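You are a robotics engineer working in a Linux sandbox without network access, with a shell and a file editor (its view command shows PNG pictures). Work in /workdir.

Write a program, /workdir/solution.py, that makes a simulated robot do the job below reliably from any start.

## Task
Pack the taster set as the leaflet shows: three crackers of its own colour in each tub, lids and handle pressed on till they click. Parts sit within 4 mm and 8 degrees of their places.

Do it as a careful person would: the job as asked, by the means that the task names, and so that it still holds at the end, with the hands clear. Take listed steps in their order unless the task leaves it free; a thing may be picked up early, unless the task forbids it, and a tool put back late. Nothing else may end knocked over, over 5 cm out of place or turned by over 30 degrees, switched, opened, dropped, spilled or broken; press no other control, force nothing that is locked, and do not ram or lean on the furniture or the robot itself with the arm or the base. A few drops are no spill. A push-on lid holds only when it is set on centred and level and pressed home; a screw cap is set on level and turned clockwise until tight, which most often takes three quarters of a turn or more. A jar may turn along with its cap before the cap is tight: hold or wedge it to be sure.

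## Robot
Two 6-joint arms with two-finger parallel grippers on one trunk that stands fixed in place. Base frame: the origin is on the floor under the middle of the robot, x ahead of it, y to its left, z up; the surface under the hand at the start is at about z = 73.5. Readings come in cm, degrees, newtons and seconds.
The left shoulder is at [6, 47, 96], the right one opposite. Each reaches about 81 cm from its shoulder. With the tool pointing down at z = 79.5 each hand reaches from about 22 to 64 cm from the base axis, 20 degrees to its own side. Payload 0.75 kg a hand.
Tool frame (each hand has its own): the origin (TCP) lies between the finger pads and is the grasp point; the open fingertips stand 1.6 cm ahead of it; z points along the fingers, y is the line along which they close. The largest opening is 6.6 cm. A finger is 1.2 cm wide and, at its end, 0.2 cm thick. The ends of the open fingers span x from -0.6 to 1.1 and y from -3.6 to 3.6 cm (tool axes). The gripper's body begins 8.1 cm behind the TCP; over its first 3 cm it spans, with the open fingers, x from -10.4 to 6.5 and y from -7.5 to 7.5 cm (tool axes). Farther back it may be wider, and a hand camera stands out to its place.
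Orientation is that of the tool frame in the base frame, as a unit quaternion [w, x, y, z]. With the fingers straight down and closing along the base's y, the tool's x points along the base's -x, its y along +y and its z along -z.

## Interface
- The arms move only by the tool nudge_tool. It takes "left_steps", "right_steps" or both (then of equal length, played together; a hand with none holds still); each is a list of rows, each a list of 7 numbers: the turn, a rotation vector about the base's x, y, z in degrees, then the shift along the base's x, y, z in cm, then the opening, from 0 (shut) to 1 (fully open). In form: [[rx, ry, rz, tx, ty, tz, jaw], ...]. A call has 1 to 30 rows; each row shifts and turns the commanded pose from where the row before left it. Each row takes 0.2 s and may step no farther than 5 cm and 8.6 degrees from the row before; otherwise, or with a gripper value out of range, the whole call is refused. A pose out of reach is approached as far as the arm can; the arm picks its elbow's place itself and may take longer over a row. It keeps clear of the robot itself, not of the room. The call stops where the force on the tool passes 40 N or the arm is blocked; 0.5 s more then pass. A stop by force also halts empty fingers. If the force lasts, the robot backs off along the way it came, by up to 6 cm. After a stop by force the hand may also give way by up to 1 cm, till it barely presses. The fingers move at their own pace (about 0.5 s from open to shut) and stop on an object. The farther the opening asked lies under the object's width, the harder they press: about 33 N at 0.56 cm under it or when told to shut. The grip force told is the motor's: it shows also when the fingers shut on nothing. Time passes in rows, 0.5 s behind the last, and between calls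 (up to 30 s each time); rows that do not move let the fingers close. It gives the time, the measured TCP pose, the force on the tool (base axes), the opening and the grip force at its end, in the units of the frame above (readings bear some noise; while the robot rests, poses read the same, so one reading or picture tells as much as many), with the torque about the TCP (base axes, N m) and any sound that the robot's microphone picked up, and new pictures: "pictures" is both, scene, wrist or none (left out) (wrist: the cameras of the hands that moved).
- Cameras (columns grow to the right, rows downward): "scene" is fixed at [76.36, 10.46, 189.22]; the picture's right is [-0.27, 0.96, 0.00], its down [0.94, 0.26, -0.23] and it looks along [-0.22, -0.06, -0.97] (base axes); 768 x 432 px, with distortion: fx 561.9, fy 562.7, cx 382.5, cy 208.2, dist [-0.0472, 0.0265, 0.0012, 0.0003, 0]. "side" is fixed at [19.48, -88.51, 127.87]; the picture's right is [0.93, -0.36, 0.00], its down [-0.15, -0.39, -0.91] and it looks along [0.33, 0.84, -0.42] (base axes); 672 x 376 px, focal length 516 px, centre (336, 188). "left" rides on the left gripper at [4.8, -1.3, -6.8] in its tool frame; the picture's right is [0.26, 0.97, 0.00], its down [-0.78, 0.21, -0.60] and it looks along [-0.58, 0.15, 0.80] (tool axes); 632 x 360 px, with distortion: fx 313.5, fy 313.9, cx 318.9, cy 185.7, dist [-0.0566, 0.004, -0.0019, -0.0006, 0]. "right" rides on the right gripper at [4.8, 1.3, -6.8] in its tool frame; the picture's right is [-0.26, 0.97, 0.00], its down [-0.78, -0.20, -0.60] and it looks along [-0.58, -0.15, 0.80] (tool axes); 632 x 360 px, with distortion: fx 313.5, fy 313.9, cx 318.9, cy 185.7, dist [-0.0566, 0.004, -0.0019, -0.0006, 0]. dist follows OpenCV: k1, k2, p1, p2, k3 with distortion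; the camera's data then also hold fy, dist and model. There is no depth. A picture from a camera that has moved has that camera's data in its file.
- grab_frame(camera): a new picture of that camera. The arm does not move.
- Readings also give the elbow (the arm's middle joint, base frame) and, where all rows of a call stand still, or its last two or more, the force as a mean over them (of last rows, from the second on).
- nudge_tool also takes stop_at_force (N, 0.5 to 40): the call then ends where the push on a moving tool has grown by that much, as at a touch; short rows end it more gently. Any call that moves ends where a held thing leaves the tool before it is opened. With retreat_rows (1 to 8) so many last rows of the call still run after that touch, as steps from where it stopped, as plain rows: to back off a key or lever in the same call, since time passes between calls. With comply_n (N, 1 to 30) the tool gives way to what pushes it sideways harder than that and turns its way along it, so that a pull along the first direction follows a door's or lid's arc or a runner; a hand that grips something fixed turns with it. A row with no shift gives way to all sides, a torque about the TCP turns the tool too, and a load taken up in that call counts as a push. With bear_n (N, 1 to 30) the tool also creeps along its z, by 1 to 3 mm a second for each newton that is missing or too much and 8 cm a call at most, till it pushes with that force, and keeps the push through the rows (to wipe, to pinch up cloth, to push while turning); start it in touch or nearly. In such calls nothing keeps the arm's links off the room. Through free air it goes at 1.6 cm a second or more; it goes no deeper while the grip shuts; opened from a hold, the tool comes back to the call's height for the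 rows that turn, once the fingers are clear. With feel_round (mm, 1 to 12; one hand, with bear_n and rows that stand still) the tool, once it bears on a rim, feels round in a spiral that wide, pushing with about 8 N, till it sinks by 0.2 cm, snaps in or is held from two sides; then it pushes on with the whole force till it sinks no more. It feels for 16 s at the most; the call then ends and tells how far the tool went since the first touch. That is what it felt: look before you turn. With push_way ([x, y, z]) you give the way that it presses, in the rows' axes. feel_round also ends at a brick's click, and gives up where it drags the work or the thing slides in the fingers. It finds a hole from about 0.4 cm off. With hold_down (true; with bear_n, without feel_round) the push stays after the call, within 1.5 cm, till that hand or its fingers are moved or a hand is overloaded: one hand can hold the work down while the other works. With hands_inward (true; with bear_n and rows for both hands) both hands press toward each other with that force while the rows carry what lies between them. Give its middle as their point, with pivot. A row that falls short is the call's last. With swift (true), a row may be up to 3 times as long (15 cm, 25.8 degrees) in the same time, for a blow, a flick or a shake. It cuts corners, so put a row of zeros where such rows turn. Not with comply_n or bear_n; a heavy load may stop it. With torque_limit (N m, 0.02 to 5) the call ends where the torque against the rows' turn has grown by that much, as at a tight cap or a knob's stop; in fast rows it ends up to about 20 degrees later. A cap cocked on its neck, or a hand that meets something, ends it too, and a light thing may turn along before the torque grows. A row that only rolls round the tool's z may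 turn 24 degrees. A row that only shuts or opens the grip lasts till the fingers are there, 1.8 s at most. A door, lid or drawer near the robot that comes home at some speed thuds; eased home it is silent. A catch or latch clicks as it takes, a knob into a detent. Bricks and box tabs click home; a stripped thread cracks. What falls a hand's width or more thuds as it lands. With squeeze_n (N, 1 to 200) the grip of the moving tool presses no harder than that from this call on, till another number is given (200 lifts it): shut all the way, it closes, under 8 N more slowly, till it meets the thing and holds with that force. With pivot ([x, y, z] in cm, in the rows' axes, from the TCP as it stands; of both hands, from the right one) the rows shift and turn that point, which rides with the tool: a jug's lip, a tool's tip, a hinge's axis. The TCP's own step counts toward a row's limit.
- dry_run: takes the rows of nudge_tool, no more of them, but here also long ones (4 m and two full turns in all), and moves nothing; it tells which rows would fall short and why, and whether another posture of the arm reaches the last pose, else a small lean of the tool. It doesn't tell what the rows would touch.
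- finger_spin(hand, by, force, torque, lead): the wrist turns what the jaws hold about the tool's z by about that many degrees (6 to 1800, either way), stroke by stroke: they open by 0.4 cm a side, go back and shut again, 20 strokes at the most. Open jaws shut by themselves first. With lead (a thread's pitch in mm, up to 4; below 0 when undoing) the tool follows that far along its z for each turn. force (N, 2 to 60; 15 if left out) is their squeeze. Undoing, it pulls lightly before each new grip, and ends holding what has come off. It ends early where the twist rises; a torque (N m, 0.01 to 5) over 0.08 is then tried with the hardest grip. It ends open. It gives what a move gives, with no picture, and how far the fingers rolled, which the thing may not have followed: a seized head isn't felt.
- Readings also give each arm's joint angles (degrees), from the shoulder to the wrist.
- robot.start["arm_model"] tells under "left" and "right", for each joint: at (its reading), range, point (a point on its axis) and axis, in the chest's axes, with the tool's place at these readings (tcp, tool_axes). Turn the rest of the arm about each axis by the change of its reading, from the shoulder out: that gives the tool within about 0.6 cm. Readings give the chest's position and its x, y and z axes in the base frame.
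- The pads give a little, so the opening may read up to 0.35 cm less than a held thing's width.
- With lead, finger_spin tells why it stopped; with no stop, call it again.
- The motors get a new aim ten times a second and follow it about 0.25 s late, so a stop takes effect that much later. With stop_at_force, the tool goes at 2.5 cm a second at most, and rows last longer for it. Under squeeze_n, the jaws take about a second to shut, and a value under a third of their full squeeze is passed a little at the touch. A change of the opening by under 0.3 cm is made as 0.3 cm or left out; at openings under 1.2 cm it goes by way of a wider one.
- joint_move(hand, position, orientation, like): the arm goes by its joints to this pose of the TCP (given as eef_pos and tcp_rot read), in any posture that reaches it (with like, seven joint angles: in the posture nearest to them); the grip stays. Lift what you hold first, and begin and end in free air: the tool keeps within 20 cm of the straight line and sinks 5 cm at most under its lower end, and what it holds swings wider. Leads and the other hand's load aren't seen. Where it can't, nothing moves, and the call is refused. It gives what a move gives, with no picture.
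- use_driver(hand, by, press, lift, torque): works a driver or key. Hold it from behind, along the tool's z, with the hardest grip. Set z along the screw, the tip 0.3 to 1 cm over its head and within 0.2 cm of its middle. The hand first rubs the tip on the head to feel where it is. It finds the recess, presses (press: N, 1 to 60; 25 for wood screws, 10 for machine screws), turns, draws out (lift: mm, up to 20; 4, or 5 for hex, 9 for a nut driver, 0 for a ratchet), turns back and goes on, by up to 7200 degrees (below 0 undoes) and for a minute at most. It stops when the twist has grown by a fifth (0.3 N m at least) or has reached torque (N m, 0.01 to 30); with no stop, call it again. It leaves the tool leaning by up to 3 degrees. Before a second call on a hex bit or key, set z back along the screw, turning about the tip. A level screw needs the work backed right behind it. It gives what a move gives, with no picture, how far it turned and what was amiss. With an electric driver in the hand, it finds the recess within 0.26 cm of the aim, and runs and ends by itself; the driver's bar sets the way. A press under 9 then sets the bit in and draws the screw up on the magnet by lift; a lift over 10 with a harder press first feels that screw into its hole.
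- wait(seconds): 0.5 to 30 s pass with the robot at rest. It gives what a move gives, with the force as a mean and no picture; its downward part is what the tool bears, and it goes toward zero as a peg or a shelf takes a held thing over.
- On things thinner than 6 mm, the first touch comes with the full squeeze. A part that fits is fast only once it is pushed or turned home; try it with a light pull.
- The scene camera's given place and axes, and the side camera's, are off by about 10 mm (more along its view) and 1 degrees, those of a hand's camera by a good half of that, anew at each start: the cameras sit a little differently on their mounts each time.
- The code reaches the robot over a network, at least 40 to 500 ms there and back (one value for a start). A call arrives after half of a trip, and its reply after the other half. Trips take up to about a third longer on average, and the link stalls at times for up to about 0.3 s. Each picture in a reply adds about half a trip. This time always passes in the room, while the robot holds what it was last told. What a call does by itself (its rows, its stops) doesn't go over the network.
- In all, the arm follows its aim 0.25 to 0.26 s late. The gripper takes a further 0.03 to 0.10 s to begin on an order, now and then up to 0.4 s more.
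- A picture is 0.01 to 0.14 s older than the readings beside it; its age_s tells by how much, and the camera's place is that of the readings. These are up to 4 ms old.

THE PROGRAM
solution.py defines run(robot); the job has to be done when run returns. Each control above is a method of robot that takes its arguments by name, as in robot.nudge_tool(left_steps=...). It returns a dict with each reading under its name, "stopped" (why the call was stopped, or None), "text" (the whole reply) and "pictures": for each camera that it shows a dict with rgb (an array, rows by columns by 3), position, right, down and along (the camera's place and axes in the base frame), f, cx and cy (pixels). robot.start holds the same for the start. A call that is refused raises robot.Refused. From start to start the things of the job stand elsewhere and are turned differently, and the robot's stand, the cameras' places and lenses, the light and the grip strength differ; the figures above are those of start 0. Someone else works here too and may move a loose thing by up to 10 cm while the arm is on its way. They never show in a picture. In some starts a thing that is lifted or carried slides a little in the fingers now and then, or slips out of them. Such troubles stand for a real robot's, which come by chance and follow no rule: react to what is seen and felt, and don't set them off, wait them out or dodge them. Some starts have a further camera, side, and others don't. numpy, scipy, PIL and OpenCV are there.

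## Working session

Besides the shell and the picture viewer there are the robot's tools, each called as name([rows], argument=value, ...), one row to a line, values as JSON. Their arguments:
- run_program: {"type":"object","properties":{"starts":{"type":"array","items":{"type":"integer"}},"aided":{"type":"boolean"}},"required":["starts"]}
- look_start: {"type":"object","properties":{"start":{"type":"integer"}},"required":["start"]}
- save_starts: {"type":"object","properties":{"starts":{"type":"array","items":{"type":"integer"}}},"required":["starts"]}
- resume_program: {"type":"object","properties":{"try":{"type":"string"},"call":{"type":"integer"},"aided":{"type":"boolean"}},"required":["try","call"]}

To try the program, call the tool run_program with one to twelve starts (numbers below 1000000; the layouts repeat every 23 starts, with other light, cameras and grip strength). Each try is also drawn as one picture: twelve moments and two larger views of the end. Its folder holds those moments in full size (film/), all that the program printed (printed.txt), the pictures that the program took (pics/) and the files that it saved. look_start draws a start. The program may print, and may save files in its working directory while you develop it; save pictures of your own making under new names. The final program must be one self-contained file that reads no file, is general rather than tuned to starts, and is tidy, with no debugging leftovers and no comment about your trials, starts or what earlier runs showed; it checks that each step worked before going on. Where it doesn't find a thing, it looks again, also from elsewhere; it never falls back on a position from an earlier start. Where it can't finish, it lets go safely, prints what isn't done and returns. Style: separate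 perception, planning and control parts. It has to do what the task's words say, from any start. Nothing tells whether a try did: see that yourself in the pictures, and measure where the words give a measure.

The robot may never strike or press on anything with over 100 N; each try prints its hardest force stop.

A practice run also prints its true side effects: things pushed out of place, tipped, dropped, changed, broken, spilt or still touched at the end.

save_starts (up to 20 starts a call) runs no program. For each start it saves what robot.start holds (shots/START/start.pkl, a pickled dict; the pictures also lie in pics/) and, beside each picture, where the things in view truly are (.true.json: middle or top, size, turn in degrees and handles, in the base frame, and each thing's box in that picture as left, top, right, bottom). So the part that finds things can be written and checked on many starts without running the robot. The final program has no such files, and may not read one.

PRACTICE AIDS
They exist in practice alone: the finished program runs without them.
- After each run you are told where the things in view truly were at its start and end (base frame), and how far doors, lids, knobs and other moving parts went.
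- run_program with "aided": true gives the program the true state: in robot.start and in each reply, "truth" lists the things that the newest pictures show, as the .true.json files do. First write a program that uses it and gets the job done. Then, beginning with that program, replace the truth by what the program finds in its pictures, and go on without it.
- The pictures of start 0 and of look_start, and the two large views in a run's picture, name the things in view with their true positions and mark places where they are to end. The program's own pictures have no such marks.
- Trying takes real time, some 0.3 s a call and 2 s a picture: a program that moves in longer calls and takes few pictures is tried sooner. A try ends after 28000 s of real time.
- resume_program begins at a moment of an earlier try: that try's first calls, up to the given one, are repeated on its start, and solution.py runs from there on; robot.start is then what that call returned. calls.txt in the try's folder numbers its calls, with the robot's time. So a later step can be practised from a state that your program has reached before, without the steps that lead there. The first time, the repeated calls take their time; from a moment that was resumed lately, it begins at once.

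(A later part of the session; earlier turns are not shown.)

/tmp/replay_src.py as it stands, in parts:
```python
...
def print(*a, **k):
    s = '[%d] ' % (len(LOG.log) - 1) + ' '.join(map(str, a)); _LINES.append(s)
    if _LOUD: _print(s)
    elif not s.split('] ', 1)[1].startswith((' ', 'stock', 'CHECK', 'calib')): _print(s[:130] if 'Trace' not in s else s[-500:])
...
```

```bash
cd /workdir; cat dev/mk.py; echo ------; cat dev/job.py; echo ------; cat dev/harness.py; echo -----; cat dev/rp.py; echo -----; cat dev/ed.py; echo ----; cat dev/pf.py; echo; cat dev/mont.py
```

```text
"""mk.py EXPERIMENT|job [RUN[_START] CALL]"""
import sys,glob,pickle,py_compile
a=sys.argv[1:]; parts=sorted(glob.glob('/workdir/src/*.py'))
s=''.join(open(f).read() for f in parts)
if a[0]!='final':
    s+=open('/workdir/dev/xbase.py').read()+open(f'/workdir/dev/{a[0]}.py').read()
    st,fr='',0
    if len(a)>1:
        r=a[1].split('_'); d=sorted(glob.glob('/workdir/runs/%03d_start%s'%(int(r[0]),r[1] if len(r)>1 else '*')))[0]; fr=int(a[2])
        N=pickle.load(open(d+'/notes.pkl','rb'))[0]; c={i:k['data'] for i,t,k in N if t=='checkpoint'}
        if fr not in c: sys.exit(f'checkpoints: {list(c)}')
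        st=c[fr]
    s+=f'\n_STATE={st!r}\n_FROM={fr}\n'+open('/workdir/dev/harness.py').read()
open('/workdir/solution.py','w').write(s); py_compile.compile('/workdir/solution.py',doraise=True)
------

def _wrap(owner,name,after=None,before=None):
    f=owner[name] if isinstance(owner,dict) else owner.__dict__[name]; static=isinstance(f,staticmethod); f=f.__func__ if static else f
    def g(*a,**k):
        s=before(*a,**k) if before else None
        r=f(*a,**k)
        if after: after(r,s,*a,**k)
        return r
    if isinstance(owner,dict): owner[name]=g
    else: setattr(owner,name,staticmethod(g) if static else g)
G_=globals(); FITS=[]
def _fit(r,s,views,guess,outline,spread,*a):
    FITS.append(r); del FITS[:-3]
_wrap(G_,'fit_edges',_fit)
def fs(): return '(%d %.2f)'%(FITS[-1].agreeing,FITS[-1].share) if FITS else ''
def _plan(r,s,*a,**k):
    if r: print('  plan',r.side,'cost %.1f lean %.0f az %.0f>%.0f'%(r.cost,azimuth_and_lean(r.grasp)[1]/DEG,*[wrap(azimuth_and_lean(T)[0]-bearing(r.side,T[:3,3]))/DEG for T in(r.grasp,r.release)]))
for n in('plan_transfer','plan_carrier','plan_handover'): _wrap(G_,n,_plan)
def _stock(r,s,b,views,known):
    note('stock',ids=[v.id for v in views]); T=[t for n,k,rep in LOG.log[-40:] for t in rep.get('truth') or []]; o=[]
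    for p in b.parts:
        if p.packed: continue
        ts=[t for t in T if t['name']==tname(p)]
        o.append('%s %s'%(p,None if p.frame is None else (p.frame[:2,3].round(1).tolist(),round(float(min([np.linalg.norm(p.frame[:2,3]-t['centre'][:2]) for t in ts] or [-1])),1))))
    print('stock','; '.join(o),'stand',None if b.stand.frame is None else (b.stand.frame[:2,3],round(heading(b.stand.frame)/DEG)))
_wrap(Bench,'take_stock',_stock)
def _again(r,s,b,view,p):
    note('again',id=view.id,part=(p.kind,p.colour),last=p.frame,found=r); print('  find',p,None if r is None else r[:3,3]-p.frame[:3,3],fs(),terr(p,r))
_wrap(Bench,'find_again',_again)
def _held(r,s,views,p,tool,held):
    view=views[0]
    if r is not None and p.kind!='cracker': p.fit(views,tool@r,np.r_[[.1]*3,[.5*DEG]*3])
    if p.kind=='handle': note('handle',ids=[v.id for v in views],last=tool@held,found=None if r is None else tool@r)
    else: note('held',id=view.id,part=(p.kind,p.colour),last=held,found=r)
    print('  held',None if r is None else dd(r,held),fs(),terr(p,tool@(held if r is None else r)))
    if r is not None and (np.linalg.norm(dd(r,held)[:3])>.7 or np.linalg.norm(dd(r,held)[3:])>5): print('!! SLID',p,dd(r,held))
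def _ontub(r,s,view,p,tub):
    note('seated',id=view.id,part=(p.kind,p.colour),last=tub@LID_ON_TUB,found=r); print('  on tub',p,None if r is None else dd(r,tub@LID_ON_TUB),fs(),terr(p,r))
_wrap(G_,'locate_on_tub',_ontub)
_wrap(G_,'locate_held',_held)
def _seated(r,s,view,p,socket):
    note('seated',id=view.id,part=(p.kind,p.colour),last=socket,found=r); print('  seated',p,dd(FITS[-1].frame,socket),r is not None,fs(),terr(p,FITS[-1].frame))
_wrap(G_,'locate_seated',_seated)
def _car(r,s,view,guess,filled):
    note('carrier',id=view.id,last=guess,filled=filled,found=r and r.frame); print('  carrier',r and dd(r.frame,guess),fs(),terr(Part('carrier','pink'),r.frame if r else guess))
_wrap(G_,'locate_carrier',_car)
def _hd(r,s,views,guess,sunk):
    note('handle',ids=[v.id for v in views],last=guess,found=r); print('  handle',r is not None,None if r is None else dd(r,guess),fs())
_wrap(G_,'locate_standing_handle',_hd)
def _cal(r,s,j,side,w): h=j.hands[side]; print('calibrated',h.side,h.model.offsets/DEG,h.model.flex/DEG,'res',np.linalg.norm(j.calibration.solve(),axis=1).round(1))
_wrap(Worker,'calibrate',_cal)
def _arr(r,s,h,tool,tol,points=((0,0,0),),**k):
    note('arrive',n=len(LOG.log)-s,tol=tol)
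    if len(LOG.log)-s>4: print('  arrive',len(LOG.log)-s,(apply(h.pose,points)-apply(tool,points)).ravel(),dd(h.pose,tool)[3:])
_wrap(Hand,'arrive',_arr,lambda *a,**k:len(LOG.log))
def _low(r,s,h,tool): h._low=dd(h.pose,tool)
_wrap(Hand,'lower',_low)
_wrap(Hand,'take',lambda r,s,h,t,g:print('  grip',h.width,LOG.log[-1][2][h.side+'_grasp_force'],'at',getattr(h,'_low',None)))
_press=Hand.press
def press(h,tool,point,forces):
    n=len(LOG.log)
    try: r=_press(h,tool,point,forces)
    finally:
        for _,k,rep in LOG.log[n:]: print('     press',apply(h.model.true_pose(read_joints(rep,h.side)),point)-apply(tool,point),rep[h.side+'_force'],rep.get('heard') or '')
    return r
Hand.press=press
def _go(h,o):
    h._off=None if h.load is None else (h.pose@h.held)[:3,3]
    if h.load is not None: print('  let go',h.load,h._off,'F',LOG.log[-1][2][h.side+'_force'],'w',h.opening)
_wrap(Hand,'let_go',None,_go)
def _call(r,s,l,c,**k):
    if l.reply['stopped'] or (l.reply.get('heard') or 'snap')!='snap': print('!!',l.reply['stopped'],l.reply.get('heard'))
    for t in l.reply.get('truth') or []:
        if 'cracker' in t['name']: continue
        old=SEEN.get(t['name']); SEEN[t['name']]=t
        if old and abs(t['foot_top_z'][0]-TABLE)<.2 and abs(old['foot_top_z'][0]-TABLE)<.2 and np.hypot(*np.subtract(t['centre'],old['centre'])[:2])>.45: print('!! MOVED',t['name'],old['centre'],old['yaw'],t['centre'],t['yaw'],t['tilt'])
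SEEN={}
_wrap(Link,'call',_call)
def inside(b):
    c=LOG.truth.get('pink tub carrier')
    if not c: return
    C=inverse(tframe(c))
    if abs(wrap(heading(tframe(c))-heading(b.carrier.frame)))>2: C=pose(axes=about_z(np.pi))@C
    print('  IN',[(t['name'].split()[0][0]+t['name'].split()[-1][:2],(p-[SOCKET_X.get(t['name'].split()[0],0),0,0]).round(1).tolist(),t['tilt']) for t in LOG.newest for p in [apply(C,t['centre'])] if abs(p[0])<12 and abs(p[1])<4 and t['name']!='pink tub carrier' and (t['name'].split()[0]==getattr(b,'_c',None) or not hasattr(b,'_c'))])
def run(robot):
    job=resumed(); going=True
    if job is None:
        job=Packer(robot); going=attempt("Getting ready",job.get_ready,ATTEMPTS)
    job.link.reply=robot.start if _FROM else job.link.reply
    while going and (p:=next_part(job.bench)) is not None:
        checkpoint(job,str(p)); going=job.step(p); job.bench._c=p.colour; inside(job.bench)
    job.finish()
------

# ---- development harness ----
import pickle as _pk, traceback as _tb, io as _io, base64 as _b64, zlib as _zl, time as _time
np.set_printoptions(precision=2, suppress=True, linewidth=220)
class _Log:
    def __init__(s, robot):
        s._r = robot; s.start = robot.start; s.Refused = robot.Refused; s.log = [('skipped', {}, {})] * _FROM; s.truth = {}; s.newest = []; s.refused = 0
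        s._add('start', {}, robot.start)
    def _add(s, name, k, r):
        for t in r.get('truth') or []:
            if 'cracker' not in t['name']: s.truth[t['name']] = t
        if r.get('truth'): s.newest = r['truth']
        for c, p in (r.get('pictures') or {}).items(): p['_id'] = (len(s.log), c)
        r = dict(r)
        r['pictures'] = {c: dict(p, rgb=cv2.imencode('.png', p['rgb'], [cv2.IMWRITE_PNG_COMPRESSION, 1])[1]) for c, p in (r.get('pictures') or {}).items()}
        s.log.append((name, k, r))
    def __getattr__(s, name):
        f = getattr(s._r, name)
        def g(**k):
            try: r = f(**k)
            except s.Refused as e:
                s.log.append((name, k, {'refused': str(e)})); print('REFUSED', e); raise
            s._add(name, k, r); return r
        return g
_NOTES = []
def note(tag, **k): _NOTES.append((len(LOG.log) - 1, tag, k))
_print = print
_LINES = []
def print(*a, **k):
    s = '[%d] ' % (len(LOG.log) - 1) + ' '.join(map(str, a)); _LINES.append(s)
    if _LOUD: _print(s)
    elif not s.split('] ', 1)[1].startswith((' ', 'stock', 'CHECK', 'calib')): _print(s[:130] if 'Trace' not in s else s[-500:])
_LOUD = __name__ == 'sol'
_vi = View.__init__
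def _vinit(s, picture, frame): _vi(s, picture, frame); s.id = picture.get('_id')
View.__init__ = _vinit
_wi = WristView.__init__
def _winit(s, reply, model):
    _wi(s, reply, model); _MODELS[model.side] = model
    note('view', id=s.id, offsets=model.offsets.copy(), flex=model.flex.copy(), mount=model.mount.copy())
WristView.__init__ = _winit
_MODELS = {}
class _P(_pk.Pickler):
    def persistent_id(s, o):
        if o is LOG: return 'robot'
        if isinstance(o, type) and o.__module__ == View.__module__: return 'class ' + o.__name__
        if isinstance(o, dict) and 'rgb' in o: return 'none'
    def reducer_override(s, o):
        if not isinstance(o, type) and type(o).__module__ == View.__module__ and o is not LOG: return type(o).__new__, (type(o),), o.__dict__
        return NotImplemented
class _U(_pk.Unpickler):
    def persistent_load(s, p): return LOG if p == 'robot' else None if p == 'none' else globals()[p[6:]]
def checkpoint(state, tag=''):
    b = _io.BytesIO(); _P(b).dump((state, LOG.truth)); note('checkpoint', data=_b64.b64encode(_zl.compress(b.getvalue())).decode()); print('CHECKPOINT', tag)
def resumed():
    if not _STATE: return None
    state, LOG.truth = _U(_io.BytesIO(_zl.decompress(_b64.b64decode(_STATE)))).load()
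    return state
_run = run
def run(robot):
    global LOG
    LOG = _Log(robot); t0 = _time.time()
    try: _run(LOG)
    except Exception: print(_tb.format_exc())
    finally:
        print('real s', round(_time.time() - t0), 'cpu', round(_time.process_time()))
        open('dbg.txt', 'w').write('\n'.join(_LINES) + '\n')
        _pk.dump(LOG.log, open('log.pkl', 'wb'))
        _pk.dump((_NOTES, {k: (m.offsets, m.flex, m.mount) for k, m in _MODELS.items()}), open('notes.pkl', 'wb'))
-----
"""rp.py RUN[_START] [FROM]: replays the current code on a run's logged replies"""
import sys,subprocess,os; sys.path.insert(0,'/workdir/dev')
from lg import *
class End(BaseException): pass
class Fake:
    class Refused(Exception): pass
    def __init__(s,L,i): s.L=L; s.i=i; s.start=s.conv(L[i][2])
    def conv(s,r):
        r=dict(r); r['pictures']={c:dict(p,rgb=p['rgb']) for c,p in r.get('pictures',{}).items()}; return r
    def __getattr__(s,name):
        def f(**k):
            s.i+=1
            if s.i>=len(s.L): raise End('log ended')
            n,kk,r=s.L[s.i]
            if n!=name or set(k)!=set(kk): raise End(f'diverged at {s.i}: {name} {list(k)} vs {n} {list(kk)}')
            if 'refused' in r: raise s.Refused(r['refused'])
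            return s.conv(r)
        return f
def build(run,fr=0,x='job'):
    s=''.join(open(f).read() for f in sorted(glob.glob('/workdir/src/*.py')))+open('/workdir/dev/xbase.py').read()+open(f'/workdir/dev/{x}.py').read()
    st=''
    if fr:
        N=pickle.load(open(rundir(*run.split('_'))+'/notes.pkl','rb'))[0]; c={i:k['data'] for i,t,k in N if t=='checkpoint'}
        fr=max(i for i in c if i<=fr); st=c[fr]
    s+=f'\n_STATE={st!r}\n_FROM={fr}\n'+open('/workdir/dev/harness.py').read()
    open('/tmp/replay_src.py','w').write(s); g={'__name__':'sol'}; exec(compile(s,'/tmp/replay_src.py','exec'),g); return g,fr
def replay(g,run,fr):
    L=load(*run.split('_')); g['LOG']=g['_Log'](Fake(L,fr))
    try: g['_run'](g['LOG'])
    except End as e: print(e)
if __name__=='__main__':
    g,fr=build(sys.argv[1],int(sys.argv[2]) if len(sys.argv)>2 else 0); replay(g,sys.argv[1],fr)
-----
def sub(f,a,b):
    f={'g':'10_geometry','p':'20_perception','l':'30_planning','c':'40_control','j':'50_job'}.get(f,f); f=f if '/' in f else f'/workdir/src/{f}.py'
    s=open(f).read(); assert s.count(a)==1,(f,a,s.count(a)); open(f,'w').write(s.replace(a,b))
def between(f,a,b,new):
    """replace from the start of a up to (not including) b"""
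    f={'g':'10_geometry','p':'20_perception','l':'30_planning','c':'40_control','j':'50_job'}.get(f,f); f=f if '/' in f else f'/workdir/src/{f}.py'
    s=open(f).read(); assert s.count(a)==1,(f,a,s.count(a)); i=s.index(a); j=s.index(b,i+1) if b else len(s); open(f,'w').write(s[:i]+new+s[j:])
----
import sys; sys.path.insert(0,'/workdir/dev')
from lg import *; G=lib(); globals().update(G)
def models_of(d):
    M={}
    for h,(o,f,m) in d.items(): a=ArmModel(h); a.offsets,a.flex,a.mount=o,f,m; M[h]=a
    return M
def tr(r,name):
    t=[t for t in r['truth'] if all(w in t['name'] for w in name.split())][0]
    return standing(*t['centre'][:2],t['yaw']*DEG,t['foot_top_z'][0])
def overlay(v,frame,edges,S=4,half=None,raw=False,found=0):
    P=np.vstack([v.project(apply(frame,e.points)) for e in edges if len(e.points)])
    lo=np.maximum(P.min(0)-15,0).astype(int); hi=np.minimum(P.max(0)+15,[v.width,v.height]).astype(int)
    if half: c=((lo+hi)//2); lo=np.maximum(c-half,0); hi=lo+2*half
    im=cv2.resize(np.clip(v.rgb[lo[1]:hi[1],lo[0]:hi[0],::-1],0,255).astype(np.uint8),None,fx=S,fy=S,interpolation=cv2.INTER_CUBIC)
    if not raw:
        for p in P: cv2.circle(im,tuple(np.round(((p-lo+.5)*S-.5)*4).astype(int)),4,(255,255,0),-1,cv2.LINE_AA,2)
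    if found:
        for e in edges:
            for p in find_edges(v,frame,e,found)[1]: cv2.circle(im,tuple(np.round(((p-lo+.5)*S-.5)*4).astype(int)),4,(0,255,255),-1,cv2.LINE_AA,2)
    return im
def pfit(views,frame,outline,g,gs,spread,wob=(.04,.1*DEG),reaches=(6,4,3,2,2)):
    """outline(g,eye) must keep its point set for small changes of g"""
    g=np.array(g,float); g0=g.copy(); n=len(g); frames=[frame.copy() for v in views]; W=np.zeros((len(views),6)); D=np.zeros(6)
    for reach in reaches:
        rows=[];rs=[]
        for k,v in enumerate(views):
            F=nudged(frame,D+W[k]); eye=apply(inverse(F),v.eye); E=outline(g,eye); Es=[outline(g+e*1e-5,eye) for e in np.eye(n)]
            for i,e in enumerate(E):
                p,u,nn,w,_=find_edges(v,F,e,reach)
                if not len(p): continue
                idx=np.argmin(np.linalg.norm(p[:,None]-e.points[None],axis=2),1)
                f=lambda F,P:((v.project(apply(F,P))-u)*nn).sum(1)
                r=f(F,p); J=np.zeros((len(r),n+6+6*len(views)))
                for a in range(n): J[:,a]=(f(F,Es[a][i].points[idx])-r)/1e-5
                for a in range(6): J[:,n+a]=J[:,n+6+6*k+a]=(f(nudged(F,np.eye(6)[a]*1e-5),p)-r)/1e-5
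                rows.append(J*np.sqrt(w)[:,None]); rs.append(r*np.sqrt(w))
        J=np.vstack(rows); r=np.concatenate(rs); x=np.r_[g-g0,D,W.ravel()]; P=1/np.r_[gs,spread,np.tile(np.repeat(wob,3),len(views))]**2; d=np.zeros(len(x))
        for sc in np.geomspace(reach,max(.5,reach/5),8):
            w=1/(1+((r+J@d)/sc)**2); H=(J.T*w)@J+np.diag(P); d=-np.linalg.solve(H,(J.T*w)@r+P*x)
        x=x+d; g=g0+x[:n]; D=x[n:n+6]; W=x[n+6:].reshape(-1,6)
    print('n',len(r),'med',np.median(abs(r+J@d)).round(2),'g',g.round(3).tolist(),'+-',np.sqrt(np.diag(np.linalg.inv(H)))[:n].round(3),'D',D*np.r_[1,1,1,[57.3]*3]); print(W*np.r_[1,1,1,[57.3]*3])
    return g,[nudged(frame,D+w) for w in W]
def cone_sides(eye,r0,z0,r1,z1,n,x=0.0):
    e=eye-[x,0,0]; k=(r1-r0)/(z1-z0); d=np.hypot(*e[:2]); c=(r0+k*(e[2]-z0))/d
    if abs(c)>=1: return np.zeros((0,3)),np.zeros((0,3))
    a=np.arctan2(e[1],e[0]); out=[]
    for s in(-1,1):
        u=np.array([np.cos(a+s*np.arccos(c)),np.sin(a+s*np.arccos(c)),0]); out.append(segment(u*r0+[x,0,z0],u*r1+[x,0,z1],n))
    return joined(out)
def ray(v,px):
    n=cv2.undistortPoints(np.array([[px]],float),np.array([[v.focal[0],0,v.centre[0]],[0,v.focal[1],v.centre[1]],[0,0,1]]),v.lens)[0,0]
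    return v.frame[:3,:3]@unit(np.r_[n,1])
def tri(obs):
    A=0;b=0
    for v,px in obs:
        d=ray(v,px); P=np.eye(3)-np.outer(d,d); A=A+P; b=b+P@v.eye
    return np.linalg.solve(A,b)
def tube(c,r,eye):
    p,t=c; to=eye-p; to=to-t*np.sum(to*t,1)[:,None]; d=np.linalg.norm(to,axis=1)[:,None]; to=to/d; s=np.cross(t,to)
    return [(p+r*(r/d*to+k*np.sqrt(1-(r/d)**2)*s),t) for k in(-1,1)]

import cv2,numpy as np,sys
def mont(ims,cols,out=None,scale=1,labels=None):
    ims=[cv2.imread(i) if isinstance(i,str) else i for i in ims]
    ims=[cv2.resize(i,None,fx=scale,fy=scale,interpolation=cv2.INTER_CUBIC if scale>1 else cv2.INTER_AREA) if scale!=1 else i.copy() for i in ims]
    h=max(i.shape[0] for i in ims);w=max(i.shape[1] for i in ims)
    rows=(len(ims)+cols-1)//cols
    M=np.zeros((rows*h,cols*w,3),np.uint8)
    for k,i in enumerate(ims):
        if labels: cv2.putText(i,str(labels[k]),(3,14),0,0.5,(0,255,255),1,cv2.LINE_AA)
        M[k//cols*h:k//cols*h+i.shape[0],k%cols*w:k%cols*w+i.shape[1]]=i
    if out: cv2.imwrite(out,M)
    return M
if __name__=='__main__':
    out,cols,scale=sys.argv[1],int(sys.argv[2]),float(sys.argv[3])
    fs=sys.argv[4:]
    mont(fs,cols,out,scale,['/'.join(f.split('/')[-3:]).replace('/pics','') for f in fs])
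```

```bash
cd /workdir; sed -n '322,342p' runs/043_start819256/calls.txt | cut -c1-220; ls runs/043_start819256/pics | grep png | sed -n '/^3[4-9]/p' | tr '\n' ' '; cat runs/043_start819256/pics/393_right.json | head -c 900
```

```text
322 591.6 s nudge_tool
323 592.6 s nudge_tool
324 593.9 s nudge_tool
325 595.3 s nudge_tool
326 597.4 s nudge_tool
327 599.0 s nudge_tool
328 600.4 s nudge_tool
329 601.3 s nudge_tool
330 602.3 s nudge_tool
331 603.4 s nudge_tool
332 607.3 s nudge_tool
333 609.6 s nudge_tool
334 611.8 s nudge_tool
335 613.5 s nudge_tool
336 614.5 s nudge_tool
337 615.4 s nudge_tool
338 618.3 s nudge_tool
339 619.5 s nudge_tool
340 624.1 s nudge_tool
341 624.9 s joint_move
342 627.1 s nudge_tool
341_right.png 351_right.png 353_right.png 360_right.png 365_right.png 369_right.png 377_right.png 378_right.png 388_left.png 389_left.png 390_left.png 391_left.png 393_right.png 394_right.png 395_right.png 396_right.png 397_right.png 398_right.png {"position": [26.37, -34.81, 99.75], "right": [0.3329, 0.9388, 0.0888], "down": [0.5265, -0.2632, 0.8083], "along": [0.7823, -0.2224, -0.5819], "f": 313.5, "cx": 318.9, "cy": 185.7, "fy": 313.9, "dist": [-0.0566, 0.004, -0.0019, -0.0006, 0], "model": "radial", "age_s": 0.045}
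```

```bash
cd /workdir; ls runs/043_start819256/pics | grep png | tr '\n' ' ' | tail -c 1400; echo; P=runs/043_start819256/pics; python dev/mont.py /tmp/m.png 3 0.66 $P/360_right.png $P/365_right.png $P/369_right.png $P/377_right.png $P/378_right.png $P/388_left.png $P/389_left.png $P/396_right.png $P/397_right.png; ls runs/043_start819256/film
```

```text
_left.png 192_left.png 197_left.png 198_left.png 200_left.png 205_left.png 209_left.png 214_left.png 215_left.png 218_left.png 222_left.png 225_left.png 230_left.png 232_left.png 234_left.png 238_left.png 241_left.png 247_left.png 248_left.png 250_left.png 254_left.png 258_left.png 263_left.png 264_left.png 266_left.png 273_left.png 277_left.png 282_left.png 283_left.png 285_left.png 289_left.png 296_left.png 301_left.png 303_right.png 305_right.png 310_right.png 313_right.png 317_right.png 328_right.png 330_right.png 334_right.png 337_right.png 341_right.png 351_right.png 353_right.png 360_right.png 365_right.png 369_right.png 377_right.png 378_right.png 388_left.png 389_left.png 390_left.png 391_left.png 393_right.png 394_right.png 395_right.png 396_right.png 397_right.png 398_right.png 400_left.png 403_right.png 404_right.png 405_right.png 409_left.png 410_left.png 411_left.png 412_left.png 414_right.png 415_right.png 417_right.png 418_right.png 419_right.png 420_right.png 422_left.png 424_right.png 425_right.png 426_right.png 430_left.png 431_left.png 433_left.png 434_left.png 436_right.png 437_right.png 438_right.png 439_right.png 440_right.png 441_right.png 443_left.png 445_right.png 446_right.png 447_right.png 452_left.png 453_left.png 454_left.png 455_left.png 457_right.png 458_right.png 459_right.png 460_right.png 461_right.png 462_right.png 464_left.png 466_right.png 
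00_0s.png
01_34s.png
02_68s.png
03_106s.png
04_157s.png
05_197s.png
06_277s.png
07_345s.png
08_473s.png
09_652s.png
10_724s.png
11_807s.png
```

View /tmp/m.png

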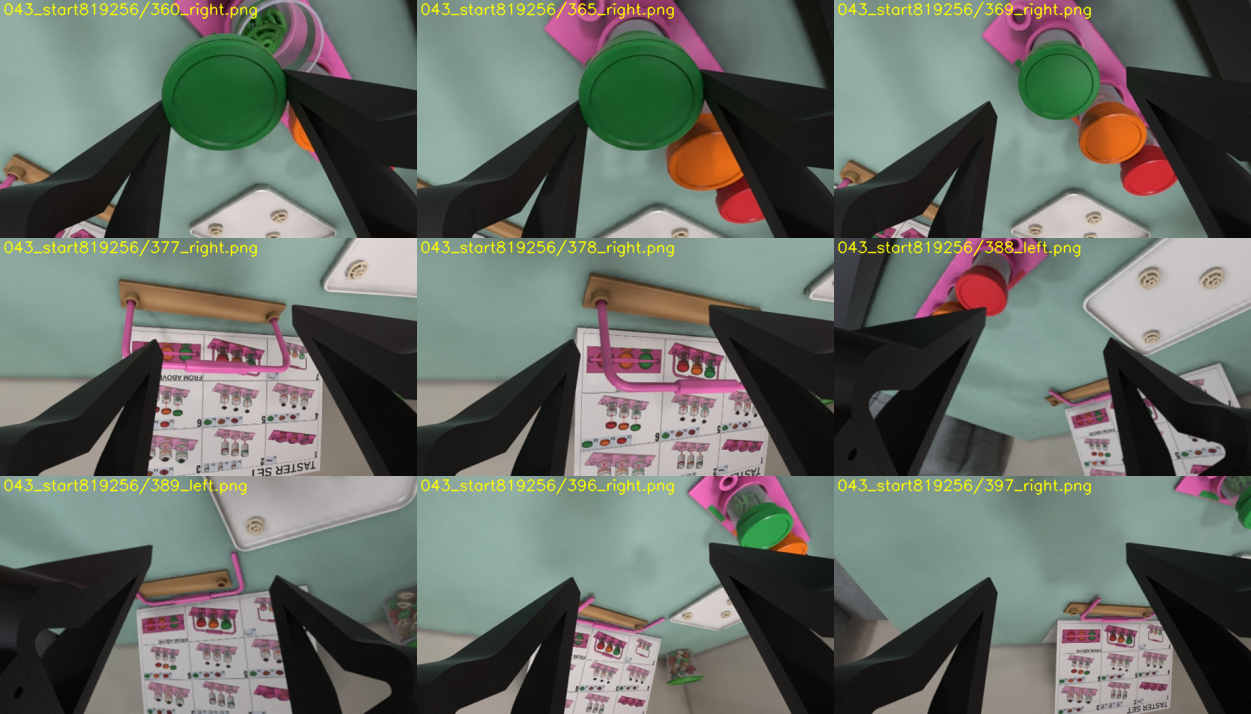

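```bash
cd /workdir; ls -d runs/* | wc -l; ls -d runs/* | sed 's/_.*//' | sort | uniq -c | tr '\n' ' '; echo; grep -l -i "slipped\|left the tool" runs/*/printed.txt runs/*/dbg.txt 2>/dev/null | xargs -n1 dirname | sort -u | while read d; do echo $d; cat $d/dbg.txt $d/printed.txt 2>/dev/null | grep -i "slipped\|left the tool" | sort -u | cut -c1-170 | head -4; done; echo; grep -h "SLID" runs/03[0-9]*/dbg.txt | cut -c1-140 | head -40
```

```text
159
      1 runs/003       1 runs/004       2 runs/005       1 runs/006       1 runs/007       1 runs/008       1 runs/009       1 runs/010       1 runs/011       1 runs/012       1 runs/013       1 runs/014       1 runs/015       1 runs/016       1 runs/017       1 runs/018       1 runs/019       1 runs/020       1 runs/021       6 runs/022       1 runs/023      12 runs/024       6 runs/025      12 runs/026       1 runs/027       1 runs/028       1 runs/029       1 runs/030      12 runs/031       1 runs/032      12 runs/033       6 runs/034      12 runs/036      12 runs/037       5 runs/038      12 runs/039       1 runs/040       1 runs/041      12 runs/042      12 runs/043 
runs/020_start1
[448] !! stopped in row 2 (right hand): the held thing left the tool; the commanded pose is now the measured one None
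[448] Packing the red lid: stopped in row 2 (right hand): the held thing left the tool.
runs/033_start480049
[37] !! stopped in row 5 (right hand): the held thing left the tool; the commanded pose is now the measured one None
[37] Packing the green tub: the pink carrier has slipped out of the fingers.
runs/034_start520073
[193] Packing the red cracker: the red cracker has slipped out of the fingers.
[261] Packing the red cracker: the red cracker has slipped out of the fingers.
runs/034_start530079
[208] Packing the green cracker: the green cracker has slipped out of the fingers.
[291] Packing the red lid: the red lid has slipped out of the fingers.
runs/034_start540085
[149] Packing the green cracker: the green cracker has slipped out of the fingers.
[224] Packing the orange cracker: the orange cracker has slipped out of the fingers.
[289] Packing the orange cracker: the orange cracker has slipped out of the fingers.
[384] Packing the red lid: the red lid has slipped out of the fingers.
runs/034_start550091
[106] Packing the green tub: the green tub has slipped out of the fingers.
runs/034_start560097
[109] Packing the green cracker: the green cracker has slipped out of the fingers.
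[157] Packing the red cracker: the red cracker has slipped out of the fingers.
[270] Packing the orange cracker: the orange cracker has slipped out of the fingers.
[419] Packing the red lid: the red lid has slipped out of the fingers.
runs/034_start570103
[113] Packing the red tub: the red tub has slipped out of the fingers.
[71] Packing the orange tub: the orange tub has slipped out of the fingers.
runs/043_start819256
Packing the pink handle: the pink handle has slipped out of the fingers.

[264] !! SLID green lid [-0.07  0.    0.02 -0.01 -6.   -0.03]
[312] !! SLID red lid [-0.97 -0.22  0.5  -0.05 10.11 -0.01]
[313] !! SLID red lid [ 0.97  0.23 -0.51 -0.22 -9.91  0.02]
[390] !! SLID pink handle [ -1.07   0.85   0.07  -5.99 -22.6    5.68]
[396] !! SLID pink handle [ 1.09 -0.57  0.47  1.09  4.06  4.56]
[52] !! SLID red tub [ 0.26 -0.02  1.74 -0.23 -0.56  0.07]
[71] !! SLID orange tub [ 0.1  -0.06  1.89  0.29 -0.65 -0.03]
[328] !! SLID red lid [-0.36 -0.06  0.2  -0.26  5.03  0.03]
[304] !! SLID red lid [-0.96 -0.17  0.7   0.01  9.9  -0.05]
[347] !! SLID red lid [  0.43   0.09  -0.49  -4.35 -22.33  -0.8 ]
[361] !! SLID red lid [-0.87 -0.25  0.67 -1.68  6.25  0.18]
[50] !! SLID red tub [-0.47  0.05 -0.52 -0.91 -1.49  0.29]
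```

```bash
cd /workdir; cat src/30_planning.py
```

```text
# ======================================================================================
# Planning: how to hold the hand, where to look from and which way to go
# ======================================================================================

def bearing(side, place):
    return np.arctan2(place[1] - SHOULDER[side][1], place[0] - SHOULDER[side][0])


def tool_axes(azimuth, lean):
    """The fingers point down and lean toward `azimuth`; they close level, across that way."""
    return about_z(azimuth) @ about_y(-lean) @ TOOL_DOWN


def azimuth_and_lean(tool):
    azimuth = np.arctan2(-tool[0, 1], tool[1, 1])
    return azimuth, np.arctan2(tool[:2, 2] @ [np.cos(azimuth), np.sin(azimuth)], -tool[2, 2])


def ahead_of(tool):
    """The level way in which the fingers point."""
    return about_z(azimuth_and_lean(tool)[0])[:, 0]


def reachable(side, tool, reach=57.5):
    q = joints_for(side, tool)
    return (22 < wrist_reach(side, tool) < reach and -60 * DEG < q[1] < 69.3 * DEG and abs(q[3]) < 125 * DEG
            and 12 * DEG < q[4] < 118 * DEG and abs(q[5]) < 160 * DEG)


def strain(side, tool):
    """A cost for working at a pose: it grows near the end of the reach and with an odd wrist."""
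    if not (reachable(side, tool, 59.3) and reachable(side, raised(tool, 6), 59.8)):
        return np.inf
    q = joints_for(side, tool)
    return (max(wrist_reach(side, tool) - 54.5, 0) ** 2 / 6 + (max(q[1] - 65 * DEG, 0) / DEG) ** 2
            + (max(28 * DEG - q[4], 0) / (10 * DEG)) ** 2 + (q[3] / (55 * DEG)) ** 2 + (q[5] / (100 * DEG)) ** 2)


def rest_pose(side):
    place = (28.0, 36.0 * OUTWARD[side], 103.0)
    return pose(place, tool_axes(bearing(side, place), 0.0))


# ---- Keeping clear of things ----
# An obstacle is an upright post on the table: x, y, radius and the z of its top.

ROBOT_FRONT = np.array([(11.0, y, 7.0, 86.0) for y in range(-42, 43, 6)])
UNSEEN_TABLE = np.array([(50.0, 0.0, 100.0, TABLE + 13)])
HAND_BLOCKS = (((-4, 4), (-7.5, 7.5), (-12, -8.1)), ((-10.4, -4), (-2.8, 2.8), (-15, -8.1)),
               ((3.5, 6.5), (-2.8, 2.8), (-9, -6)))


def posts_of(thing):
    feet = apply(thing.frame, np.outer(thing.shape[:, 0], [1, 0, 0]))
    return np.c_[feet[:, :2], thing.shape[:, 1], feet[:, 2] + thing.shape[:, 2]]


def obstacles(bench, without=(), low_clutter=True):
    """All that is on the table.  Clutter is low, but for the leaflet that leans back behind the stand."""
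    if bench.clutter is None:
        return UNSEEN_TABLE
    tops = np.zeros(len(bench.clutter))
    if bench.stand.frame is not None:
        along, ahead, _ = apply(inverse(bench.stand.frame), bench.clutter).T
        tops = np.clip(2 * (-ahead - STAND[1] - 2), 0, 26) * (np.abs(along) < 26)
    clutter = np.c_[bench.clutter[:, :2], np.ones(len(tops)), TABLE + np.maximum(tops, 2.1)]
    return np.vstack([posts_of(thing) for thing in bench.things if thing not in without]
                     + [clutter[low_clutter | (tops > 0)], ROBOT_FRONT])


def hand_points(opening):
    """Points on the fingers, body and camera of a hand, in tool axes."""
    depth = np.array([0, 1, 2, 3, 4.5, 6, 8])
    y = opening / 2 + TIP_THICKNESS + OUTER_EDGE[1] * depth
    fingers = [np.c_[x, side * y, TIP_Z - depth] for side in (-1, 1)
               for x in (TIP_FRONT + OUTER_EDGE[0] * depth, TIP_BACK + INNER_EDGE[0] * depth)]
    blocks = [list(itertools.product(*(np.linspace(low, high, int((high - low) / 2.7) + 2) for low, high in block)))
              for block in HAND_BLOCKS]
    return np.vstack(fingers + blocks)


def beside(points, posts):
    """How far each point is from each post as seen from above."""
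    return np.hypot(points[:, :1] - posts[:, 0], points[:, 1:2] - posts[:, 1]) - posts[:, 2]


def clearance(points, posts):
    return np.maximum(beside(points, posts), points[:, 2:] - posts[:, 3]).min(initial=10.0)


def crowding(points, posts, floor):
    """A cost for coming near obstacles."""
    room = clearance(points, posts)
    if room < 0.25 or points[:, 2].min() < floor + 0.15:
        return np.inf
    return 3 * max(1.5 - room, 0) ** 2


def lift_needed(points, posts, margin):
    """How far the points must rise to pass the table and the obstacles by a margin."""
    short = np.where(beside(points, posts) < margin, posts[:, 3] - points[:, 2:], -np.inf)
    return max(short.max(initial=-np.inf), TABLE - points[:, 2].min()) + margin


def sweep(side, start, goal):
    """Evenly spaced tool poses from start to goal, round the shoulder."""
    ends = np.array([start[:3, 3], goal[:3, 3]])
    radii = np.linalg.norm(ends[:, :2] - SHOULDER[side][:2], axis=1)
    bearings = [bearing(side, end) for end in ends]
    rolls = [wrap(azimuth_and_lean(tool)[0] - angle) for angle, tool in zip(bearings, (start, goal))]
    leans = [about_z(-angle - roll) @ tool[:3, :3] for angle, roll, tool in zip(bearings, rolls, (start, goal))]
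    swing = turn_vector(leans[1] @ leans[0].T)
    turning = abs(bearings[1] + rolls[1] - bearings[0] - rolls[0]) + np.linalg.norm(swing)
    tools = []
    for share in np.linspace(0, 1, int(max(np.linalg.norm(ends[1] - ends[0]) / 2.7, turning / (7.5 * DEG))) + 2):
        radius, angle, roll, z = (a + share * (b - a) for a, b in (radii, bearings, rolls, ends[:, 2]))
        place = np.r_[SHOULDER[side][:2] + radius * np.array([np.cos(angle), np.sin(angle)]), z]
        tools.append(pose(place, about_z(angle + roll) @ turn(swing * share) @ leans[0]))
    return tools


def drawn_in(side, tool, reach):
    """The pose, shifted level toward the shoulder as far as is needed to keep the wrist within `reach`."""
    wrist = wrist_place(side, tool)
    excess = np.hypot(*wrist[:2]) - np.sqrt(reach ** 2 - wrist[2] ** 2)
    return shifted(tool, -max(excess, 0) * unit(wrist * [1, 1, 0]))


def route(side, start, goal, points, posts, margin=2.5):
    """Tool poses from start to goal: straight up, along above everything, straight down."""
    tools = sweep(side, start, goal)
    lifts = np.array([max(lift_needed(apply(tool, points), posts, margin), 0) for tool in tools])
    apart = np.abs(np.subtract.outer(*[np.arange(len(tools))] * 2))
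    lifts = (lifts - 2.0 * np.maximum(apart - 1, 0)).max(1)
    reach = max(58.0, wrist_reach(side, start), wrist_reach(side, goal))
    tools = [drawn_in(side, raised(tool, lift), reach) for tool, lift in zip(tools, lifts)]
    return tools[:1] * 2 * int(lifts[0] > 0.5) + tools[1:] + [tools[-1], goal] * int(lifts[-1] > 0)


def run_in(side, tool):
    """The last poses on the way down to a pose.  They slant a little, so that the elbow has to move too."""
    wrist = wrist_place(side, tool)
    back = 1.8 * UP + np.copysign(0.35, wrist[2]) * unit(wrist * [1, 1, 0])
    return [shifted(tool, share * back) for share in (1, 1, 0.6, 0.25, 0)]


def smooth(side, tools):
    """Whether the arm can follow the poses without its wrist going straight and flipping over."""
    joints = np.array([joints_for(side, tool) for tool in tools])
    return joints[:, 4].min() > 9 * DEG and np.abs(np.diff(joints, axis=0)).max(initial=0) < 45 * DEG


def free_route(side, start, goal, points, posts):
    """A route for an empty hand; where need be it goes by way of an upright pose."""
    direct = route(side, start, goal, points, posts)
    if smooth(side, [start] + direct):
        return direct
    angle = bearing(side, (start[:3, 3] + goal[:3, 3]) / 2)
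    midway = pose(SHOULDER[side] + 44 * about_z(angle)[:, 0] - 3 * UP, tool_axes(angle, 0.0))
    return route(side, start, midway, points, posts) + route(side, midway, goal, points, posts)


# ---- Choosing where to look from ----

def viewpoint(model, target, distance, azimuth, slant, roll=0.0):
    """The tool pose that shows `target` between the fingertips, from `slant` off the upright."""
    sight = unit(model.mount[:3, :3] @ [0, -0.17, 1])
    axes = tool_axes(azimuth, slant - np.arctan2(-sight[0], sight[2]))
    axes = turn(axes @ sight * roll) @ axes
    return pose(np.asarray(target) - axes @ (sight * distance + model.mount[:3, 3]), axes)


def lookout(model, posts, target, distance, azimuth_deg, slant_deg, roll_deg=0):
    """The viewpoint nearest to the wanted one that the arm can reach and that keeps clear of things."""
    changes = itertools.product((0, 4, 8, 14, 22), (0, -15, 15, -30, 30), (0, 6, -6, 12, -12, 20, -20, 30))
    for farther, aside, flatter in sorted(changes, key=lambda change: np.linalg.norm(np.divide(change, (5, 15, 8)))):
        tool = viewpoint(model, target, distance + farther, bearing(model.side, target) + (azimuth_deg + aside) * DEG,
                         (slant_deg + flatter) * DEG, roll_deg * DEG)
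        points = apply(tool, hand_points(FULL_OPENING))
        if reachable(model.side, tool) and clearance(points, posts) > 2.5 and points[:, 2].min() > TABLE + 3:
            return tool
    return None


def peek_pose(grasp, height=4.5):
    """A pose above and behind a grasp from which the camera sees the thing between the fingers."""
    back = min(height * np.tan(azimuth_and_lean(grasp)[1] + 15 * DEG), 6)
    return shifted(grasp, UP * height - ahead_of(grasp) * back)


def way_out(release):
    """The way on which open fingers leave a thing, to where the camera sees it between them."""
    return [raised(release, 1.6), raised(release, 3.2), peek_pose(release, 5.5)]


def look_over_poses(model, release, seat, height):
    """Poses about `height` above a release from which the seat shows beside what the hand holds."""
    azimuth, lean = azimuth_and_lean(release)
    axes, camera = tool_axes(azimuth, min(lean, 12 * DEG)), model.mount[:3, 3]
    drop = release[2, 3] + height + (axes @ camera)[2] - seat[2, 3]
    sights = [axes @ [back, aside * np.sign(camera[1]), 1]
              for back, aside in ((-0.36, 0.22), (-0.25, 0.3), (-0.3, -0.5))]
    return [pose(seat[:3, 3] + sight * drop / sight[2] - axes @ camera, axes) for sight in sights]


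# ---- Choosing a grasp ----

# The pads close at a height on the thing and a depth behind the fingertips; `hover` is how far
# above its grasp the hand is still clear of the thing.
Grip = namedtuple("Grip", "height depth opening squeeze widths hover most_lean")
GRIPS = {"carrier": Grip(1.5, 0.35, 6.6, 25, (5.4, 6.0), 2.5, 45),
         "tub": Grip(5.6, 0.7, 6.6, 12, (4.4, 5.2), 3.0, 56),
         "lid": Grip(0.6, 0.3, 6.6, 15, (5.3, 5.9), 2.0, 52),
         "cracker": Grip(0.6, 0.25, 4.2, 4, (2.6, 3.15), 2.2, 36),
         "press": Grip(1.0, 0.0, 0.0, 0, (0, 0), 0.7, 24),
         "leg": Grip(4.5, 1.0, 4.5, 30, (0.5, 1.2), 0.0, 50),
         "handle": Grip(HANDLE_HEIGHT, 0.7, 4.0, 33, (1.1, 1.8), 2.5, 25)}
Plan = namedtuple("Plan", "cost side grasp release")
AZIMUTHS = np.arange(-72, 73, 12) * DEG


def grasp_pose(frame, grip, azimuth, lean):
    """The tool pose that grips a thing standing at `frame`."""
    axes = tool_axes(azimuth, lean)
    height = max(grip.height, 0.3 + grip.depth * np.cos(lean) + (TIP_FRONT - PAD_X) * abs(np.sin(lean)))
    return pose(apply(frame, UP * height) - axes @ [PAD_X - 0.08 * grip.depth, 0, TIP_Z - grip.depth], axes)


def costed(side, tools, opening, posts, floor=TABLE):
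    """The tool poses that can be worked at, with their costs, the cheapest first."""
    points, usable = hand_points(opening), []
    for tool in tools:
        cost = strain(side, tool)
        if cost < np.inf:
            near = np.linalg.norm(posts[:, :2] - tool[:2, 3], axis=1) < 26
            cost += crowding(apply(tool, points), posts[near], floor)
        if cost < np.inf:
            usable.append((cost, tool))
    return sorted(usable, key=first)


def holds(side, frame, grip, lean, posts):
    """The ways to hold a round thing at `frame` with a given lean.  A tilted one is taken by its level sides."""
    tools = [grasp_pose(frame, grip, azimuth, lean) for azimuth in bearing(side, frame[:3, 3]) + AZIMUTHS]
    tools = [tool for tool in tools if abs(tool[:3, 1] @ frame[:3, 2]) < np.sin(10 * DEG)]
    return costed(side, tools, grip.opening, posts, min(frame[2, 3], TABLE))


def has_moved(thing, before):
    """Whether a thing lies so far from its pose `before` that a grasp has to be planned anew."""
    axis = np.outer(thing.shape[:, 0], [1, 0, 0])
    return np.linalg.norm((apply(thing.frame, axis) - apply(before, axis))[:, :2], axis=1).max() > 1.2


def can_carry(side, grasp, release):
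    return all(smooth(side, sweep(side, raised(grasp, height), raised(release, height))) for height in (3, 8))


def best_plan(plans):
    return next((plan for plan in sorted(plans, key=first) if can_carry(plan.side, plan.grasp, plan.release)), None)


def plan_transfer(bench, part, seat, host=None):
    """The hand and the poses that best take a round part to a seat, on or in the `host`.

    A part at the very end of the reach is gripped a little short of its middle.
    """
    grip, posts = GRIPS[part.kind], obstacles(bench, (part, host), low_clutter=False)

    def best_for(short):
        plans = []
        for side, lean in itertools.product(SIDES, np.arange(0, grip.most_lean + 1, 4) * DEG):
            spot = shifted(part.frame, -short * about_z(bearing(side, part.frame[:3, 3]))[:, 0])
            grasps = holds(side, spot, grip, lean, posts)
            releases = holds(side, seat, grip, lean, posts) if grasps else []
            plans += [Plan(cost + more + (lean / (25 * DEG)) ** 2, side, grasp, release)
                      for (cost, grasp), (more, release) in itertools.product(grasps, releases)]
        return best_plan(plans)

    return best_for(0) or best_for(part.radius / 3)


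def seating(tool, held, seat, spin=0.0):
    """The tool pose, turned by `spin` from `tool`, that stands a held round part upright on a seat."""
    return pose(seat[:3, 3], about_z(spin) @ righted(tool @ held)[:3, :3]) @ inverse(held)


def seatings(side, tool, held, seat):
    """The tool poses, all round, that stand a held thing upright on a seat."""
    spins = bearing(side, seat[:3, 3]) + AZIMUTHS - azimuth_and_lean(seating(tool, held, seat))[0]
    return [seating(tool, held, seat, spin) for spin in spins]


def plan_release(bench, part, side, tool, held, seat, host=None):
    """The pose at which a hand that holds a round part best puts it on a seat."""
    releases = costed(side, seatings(side, tool, held, seat), GRIPS[part.kind].opening,
                      obstacles(bench, (part, host), low_clutter=False))
    return best_plan(Plan(cost, side, tool, release) for cost, release in releases)


def plan_press(bench, thing):
    """The hand and the pose with which shut fingertips best press on the middle of a thing's top."""
    top = apply(thing.frame, UP * thing.height)
    posts = obstacles(bench, [thing, bench.tubs.get(thing.colour)], low_clutter=False)
    plans = [Plan(cost + (lean / (10 * DEG)) ** 2, side, tool, tool)
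             for side, lean in itertools.product(SIDES, np.arange(0, 25, 4) * DEG)
             for cost, tool in holds(side, pose(top - UP * GRIPS["press"].height), GRIPS["press"], lean, posts)]
    return min(plans, key=first, default=None)


def plan_set_aside(bench, thing, side, tool, held):
    """The pose at which a hand stands what it holds on a free part of the table, near where it was."""
    posts = obstacles(bench, bench.moving_with(thing))
    spots = np.array(list(itertools.product(range(30, 66, 3), range(-45, 46, 3), [TABLE])))
    spots = spots[beside(spots, posts).min(1) > thing.radius + 3.5]
    for spot in sorted(spots, key=lambda spot: np.linalg.norm(spot - thing.frame[:3, 3]) + (spot[0] - 42) ** 2 / 20):
        releases = [release for release in seatings(side, tool, held, pose(spot))
                    if beside(apply(release @ held, thing.corners()), posts).min() > 2]
        plan = best_plan(Plan(cost, side, tool, release) for cost, release
                         in costed(side, releases, GRIPS[thing.kind].opening, posts, TABLE - 0.5) if cost < 6)
        if plan is not None:
            return plan
    return None


# ---- The carrier's place and the handle's way ----

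WORK_PLACE = np.array([29.0, 3.0])


def at_work_place(carrier):
    x, y = carrier[:2, 3] - WORK_PLACE
    return -3.5 < x < 6 and abs(y) < 8 and abs(np.cos(heading(carrier))) < np.sin(20 * DEG)


def carrier_places(bench, xs, ys, yaws_deg):
    """The free ones of some places round the work place, with a cost for each, the cheapest first."""
    others = obstacles(bench, bench.moving_with(bench.carrier))
    corners, places = bench.carrier.corners(), []
    for x, y, yaw, end in itertools.product(xs, ys, yaws_deg, (-90, 90)):
        frame = standing(*(WORK_PLACE + (x, y)), (yaw + end) * DEG)
        room = beside(apply(frame, corners), others).min()
        if room > 1.2:
            places.append(((x / 3) ** 2 + (y / 4) ** 2 + (yaw / 10) ** 2 + max(4.5 - room, 0) ** 2 / 2, frame))
    return sorted(places, key=first)


def plan_carrier(bench):
    """How to take the carrier by its middle socket to the work place, or else well toward it."""
    frame, grip = bench.carrier.frame, GRIPS["carrier"]
    posts = obstacles(bench, (bench.carrier, bench.tubs["orange"], bench.lids["orange"]), low_clutter=False)
    tools = [grasp_pose(frame, grip, heading(frame) + aside * DEG + end, lean * DEG) for end in (0, np.pi)
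             for aside in range(-60, 61, 10) for lean in range(0, grip.most_lean + 1, 5)]
    grasps = [(cost + (azimuth_and_lean(grasp)[1] / (25 * DEG)) ** 2, side, grasp)
              for side in SIDES for cost, grasp in costed(side, tools, grip.opening, posts)]

    def best_for(places):
        return best_plan(Plan(cost + more + price, side, grasp, release)
                         for (cost, side, grasp), (price, place) in itertools.product(grasps, places)
                         for more, release in costed(side, [place @ inverse(frame) @ grasp], grip.opening, posts))

    return (best_for(carrier_places(bench, (-1.5, 0, 2, 4), (-6, -3, 0, 3, 6), (-12, 0, 12))[:24])
            or best_for(carrier_places(bench, range(4, 21, 4), range(-12, 13, 4), range(-80, 91, 20))[:120]))


def bar_grasp(handle, end):
    """The tool pose that holds the handle by its bar, leaning toward one `end` of it."""
    grip = GRIPS["handle"]
    return handle @ grasp_pose(np.eye(4), grip, 0 if end > 0 else np.pi, grip.most_lean * DEG)


def plan_showing(bench, side, grasps):
    """With which of some costed grasps of its leg, and where, a hand best shows the handle to the other."""
    posts, end, plans = obstacles(bench, [bench.handle], low_clutter=False), OUTWARD[side], []
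    for x, y, yaw in itertools.product((42, 45, 48), range(4, 21, 4), range(-60, 31, 15)):
        shown = standing(x, -end * y, (90 + end * yaw) * DEG, TABLE + 4)
        taking = strain(OTHER[side], bar_grasp(shown, end))
        if taking < np.inf and clearance(apply(shown, bench.handle.corners()), posts) > 1.8:
            for cost, grasp in grasps:
                plans += [Plan(cost + more + taking, side, grasp, release) for more, release
                          in costed(side, [shown @ inverse(bench.handle.frame) @ grasp], GRIPS["leg"].opening, posts)]
    return best_plan(plans)


def plan_handover(bench, sides=SIDES):
    """How one hand draws the handle by the leg on its side and shows the bar to the other hand."""
    handle, grip, plans = bench.handle.frame, GRIPS["leg"], []
    posts = obstacles(bench, [bench.handle], low_clutter=False)
    for side in sides:
        end = OUTWARD[side]
        leg = handle @ pose((end * BOSS_X, 0, 0))
        tools = [grasp_pose(leg, grip, heading(handle) - end * angle * DEG + (end < 0) * np.pi, lean * DEG)
                 for angle in range(70, 151, 10) for lean in range(30, grip.most_lean + 1, 5)]
        plans.append(plan_showing(bench, side, costed(side, tools, grip.opening, posts)[:6]))
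    return min(filter(None, plans), key=first, default=None)


def over_bosses(carrier, tool, held):
    """The pose nearest to `tool` that holds the handle's legs level with the mouths of their holes."""
    ends = [carrier @ pose(BOSS_TOP * UP, about_z(angle)) @ inverse(held) for angle in (0, np.pi)]
    return min(ends, key=lambda end: np.linalg.norm(difference(end, tool)[3:]))


# ---- The order of work ----

ATTEMPTS = 4


def next_part(bench):
    """The next part in the leaflet's order, or None when no more can be done.

    Tubs and lids go to the leftmost socket first.  A part that gave trouble waits for its fellows,
    unless it is a lid that lies loose on its tub.  A cracker that no search finds may have fallen
    into its tub, so the work goes on without it.
    """
    colours = sorted(COLOURS, key=lambda colour: -bench.socket(colour)[1, 3])
    crackers = [cracker for cracker in bench.crackers if cracker.frame is not None or cracker.failures < 2]
    for stage in (map(bench.tubs.get, colours), crackers, map(bench.lids.get, colours), [bench.handle]):
        waiting = sorted((part for part in stage if not part.packed), key=lambda part: (not part.on_tub, part.failures))
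        if waiting:
            return next((part for part in waiting if part.failures < ATTEMPTS), None)
    return None
```

```bash
cd /workdir; cp solution.py final_042.py; cat > solution.py <<'E'
import cv2
def show(r):
    print(r["text"][:900])
    for t in r.get("truth") or []:
        if "handle" in t["name"] or "stand" in t["name"]: print(t)
def run(robot):
    show(robot.start)
    for c in ("scene","right"):
        r=robot.grab_frame(camera=c); cv2.imwrite(f"probe_{c}.png", r["pictures"][c]["rgb"][...,::-1])
        for t in r.get("truth") or []:
            if "handle" in t["name"] or "stand" in t["name"]: print(c,t)
E
```

```text
(no output)
```

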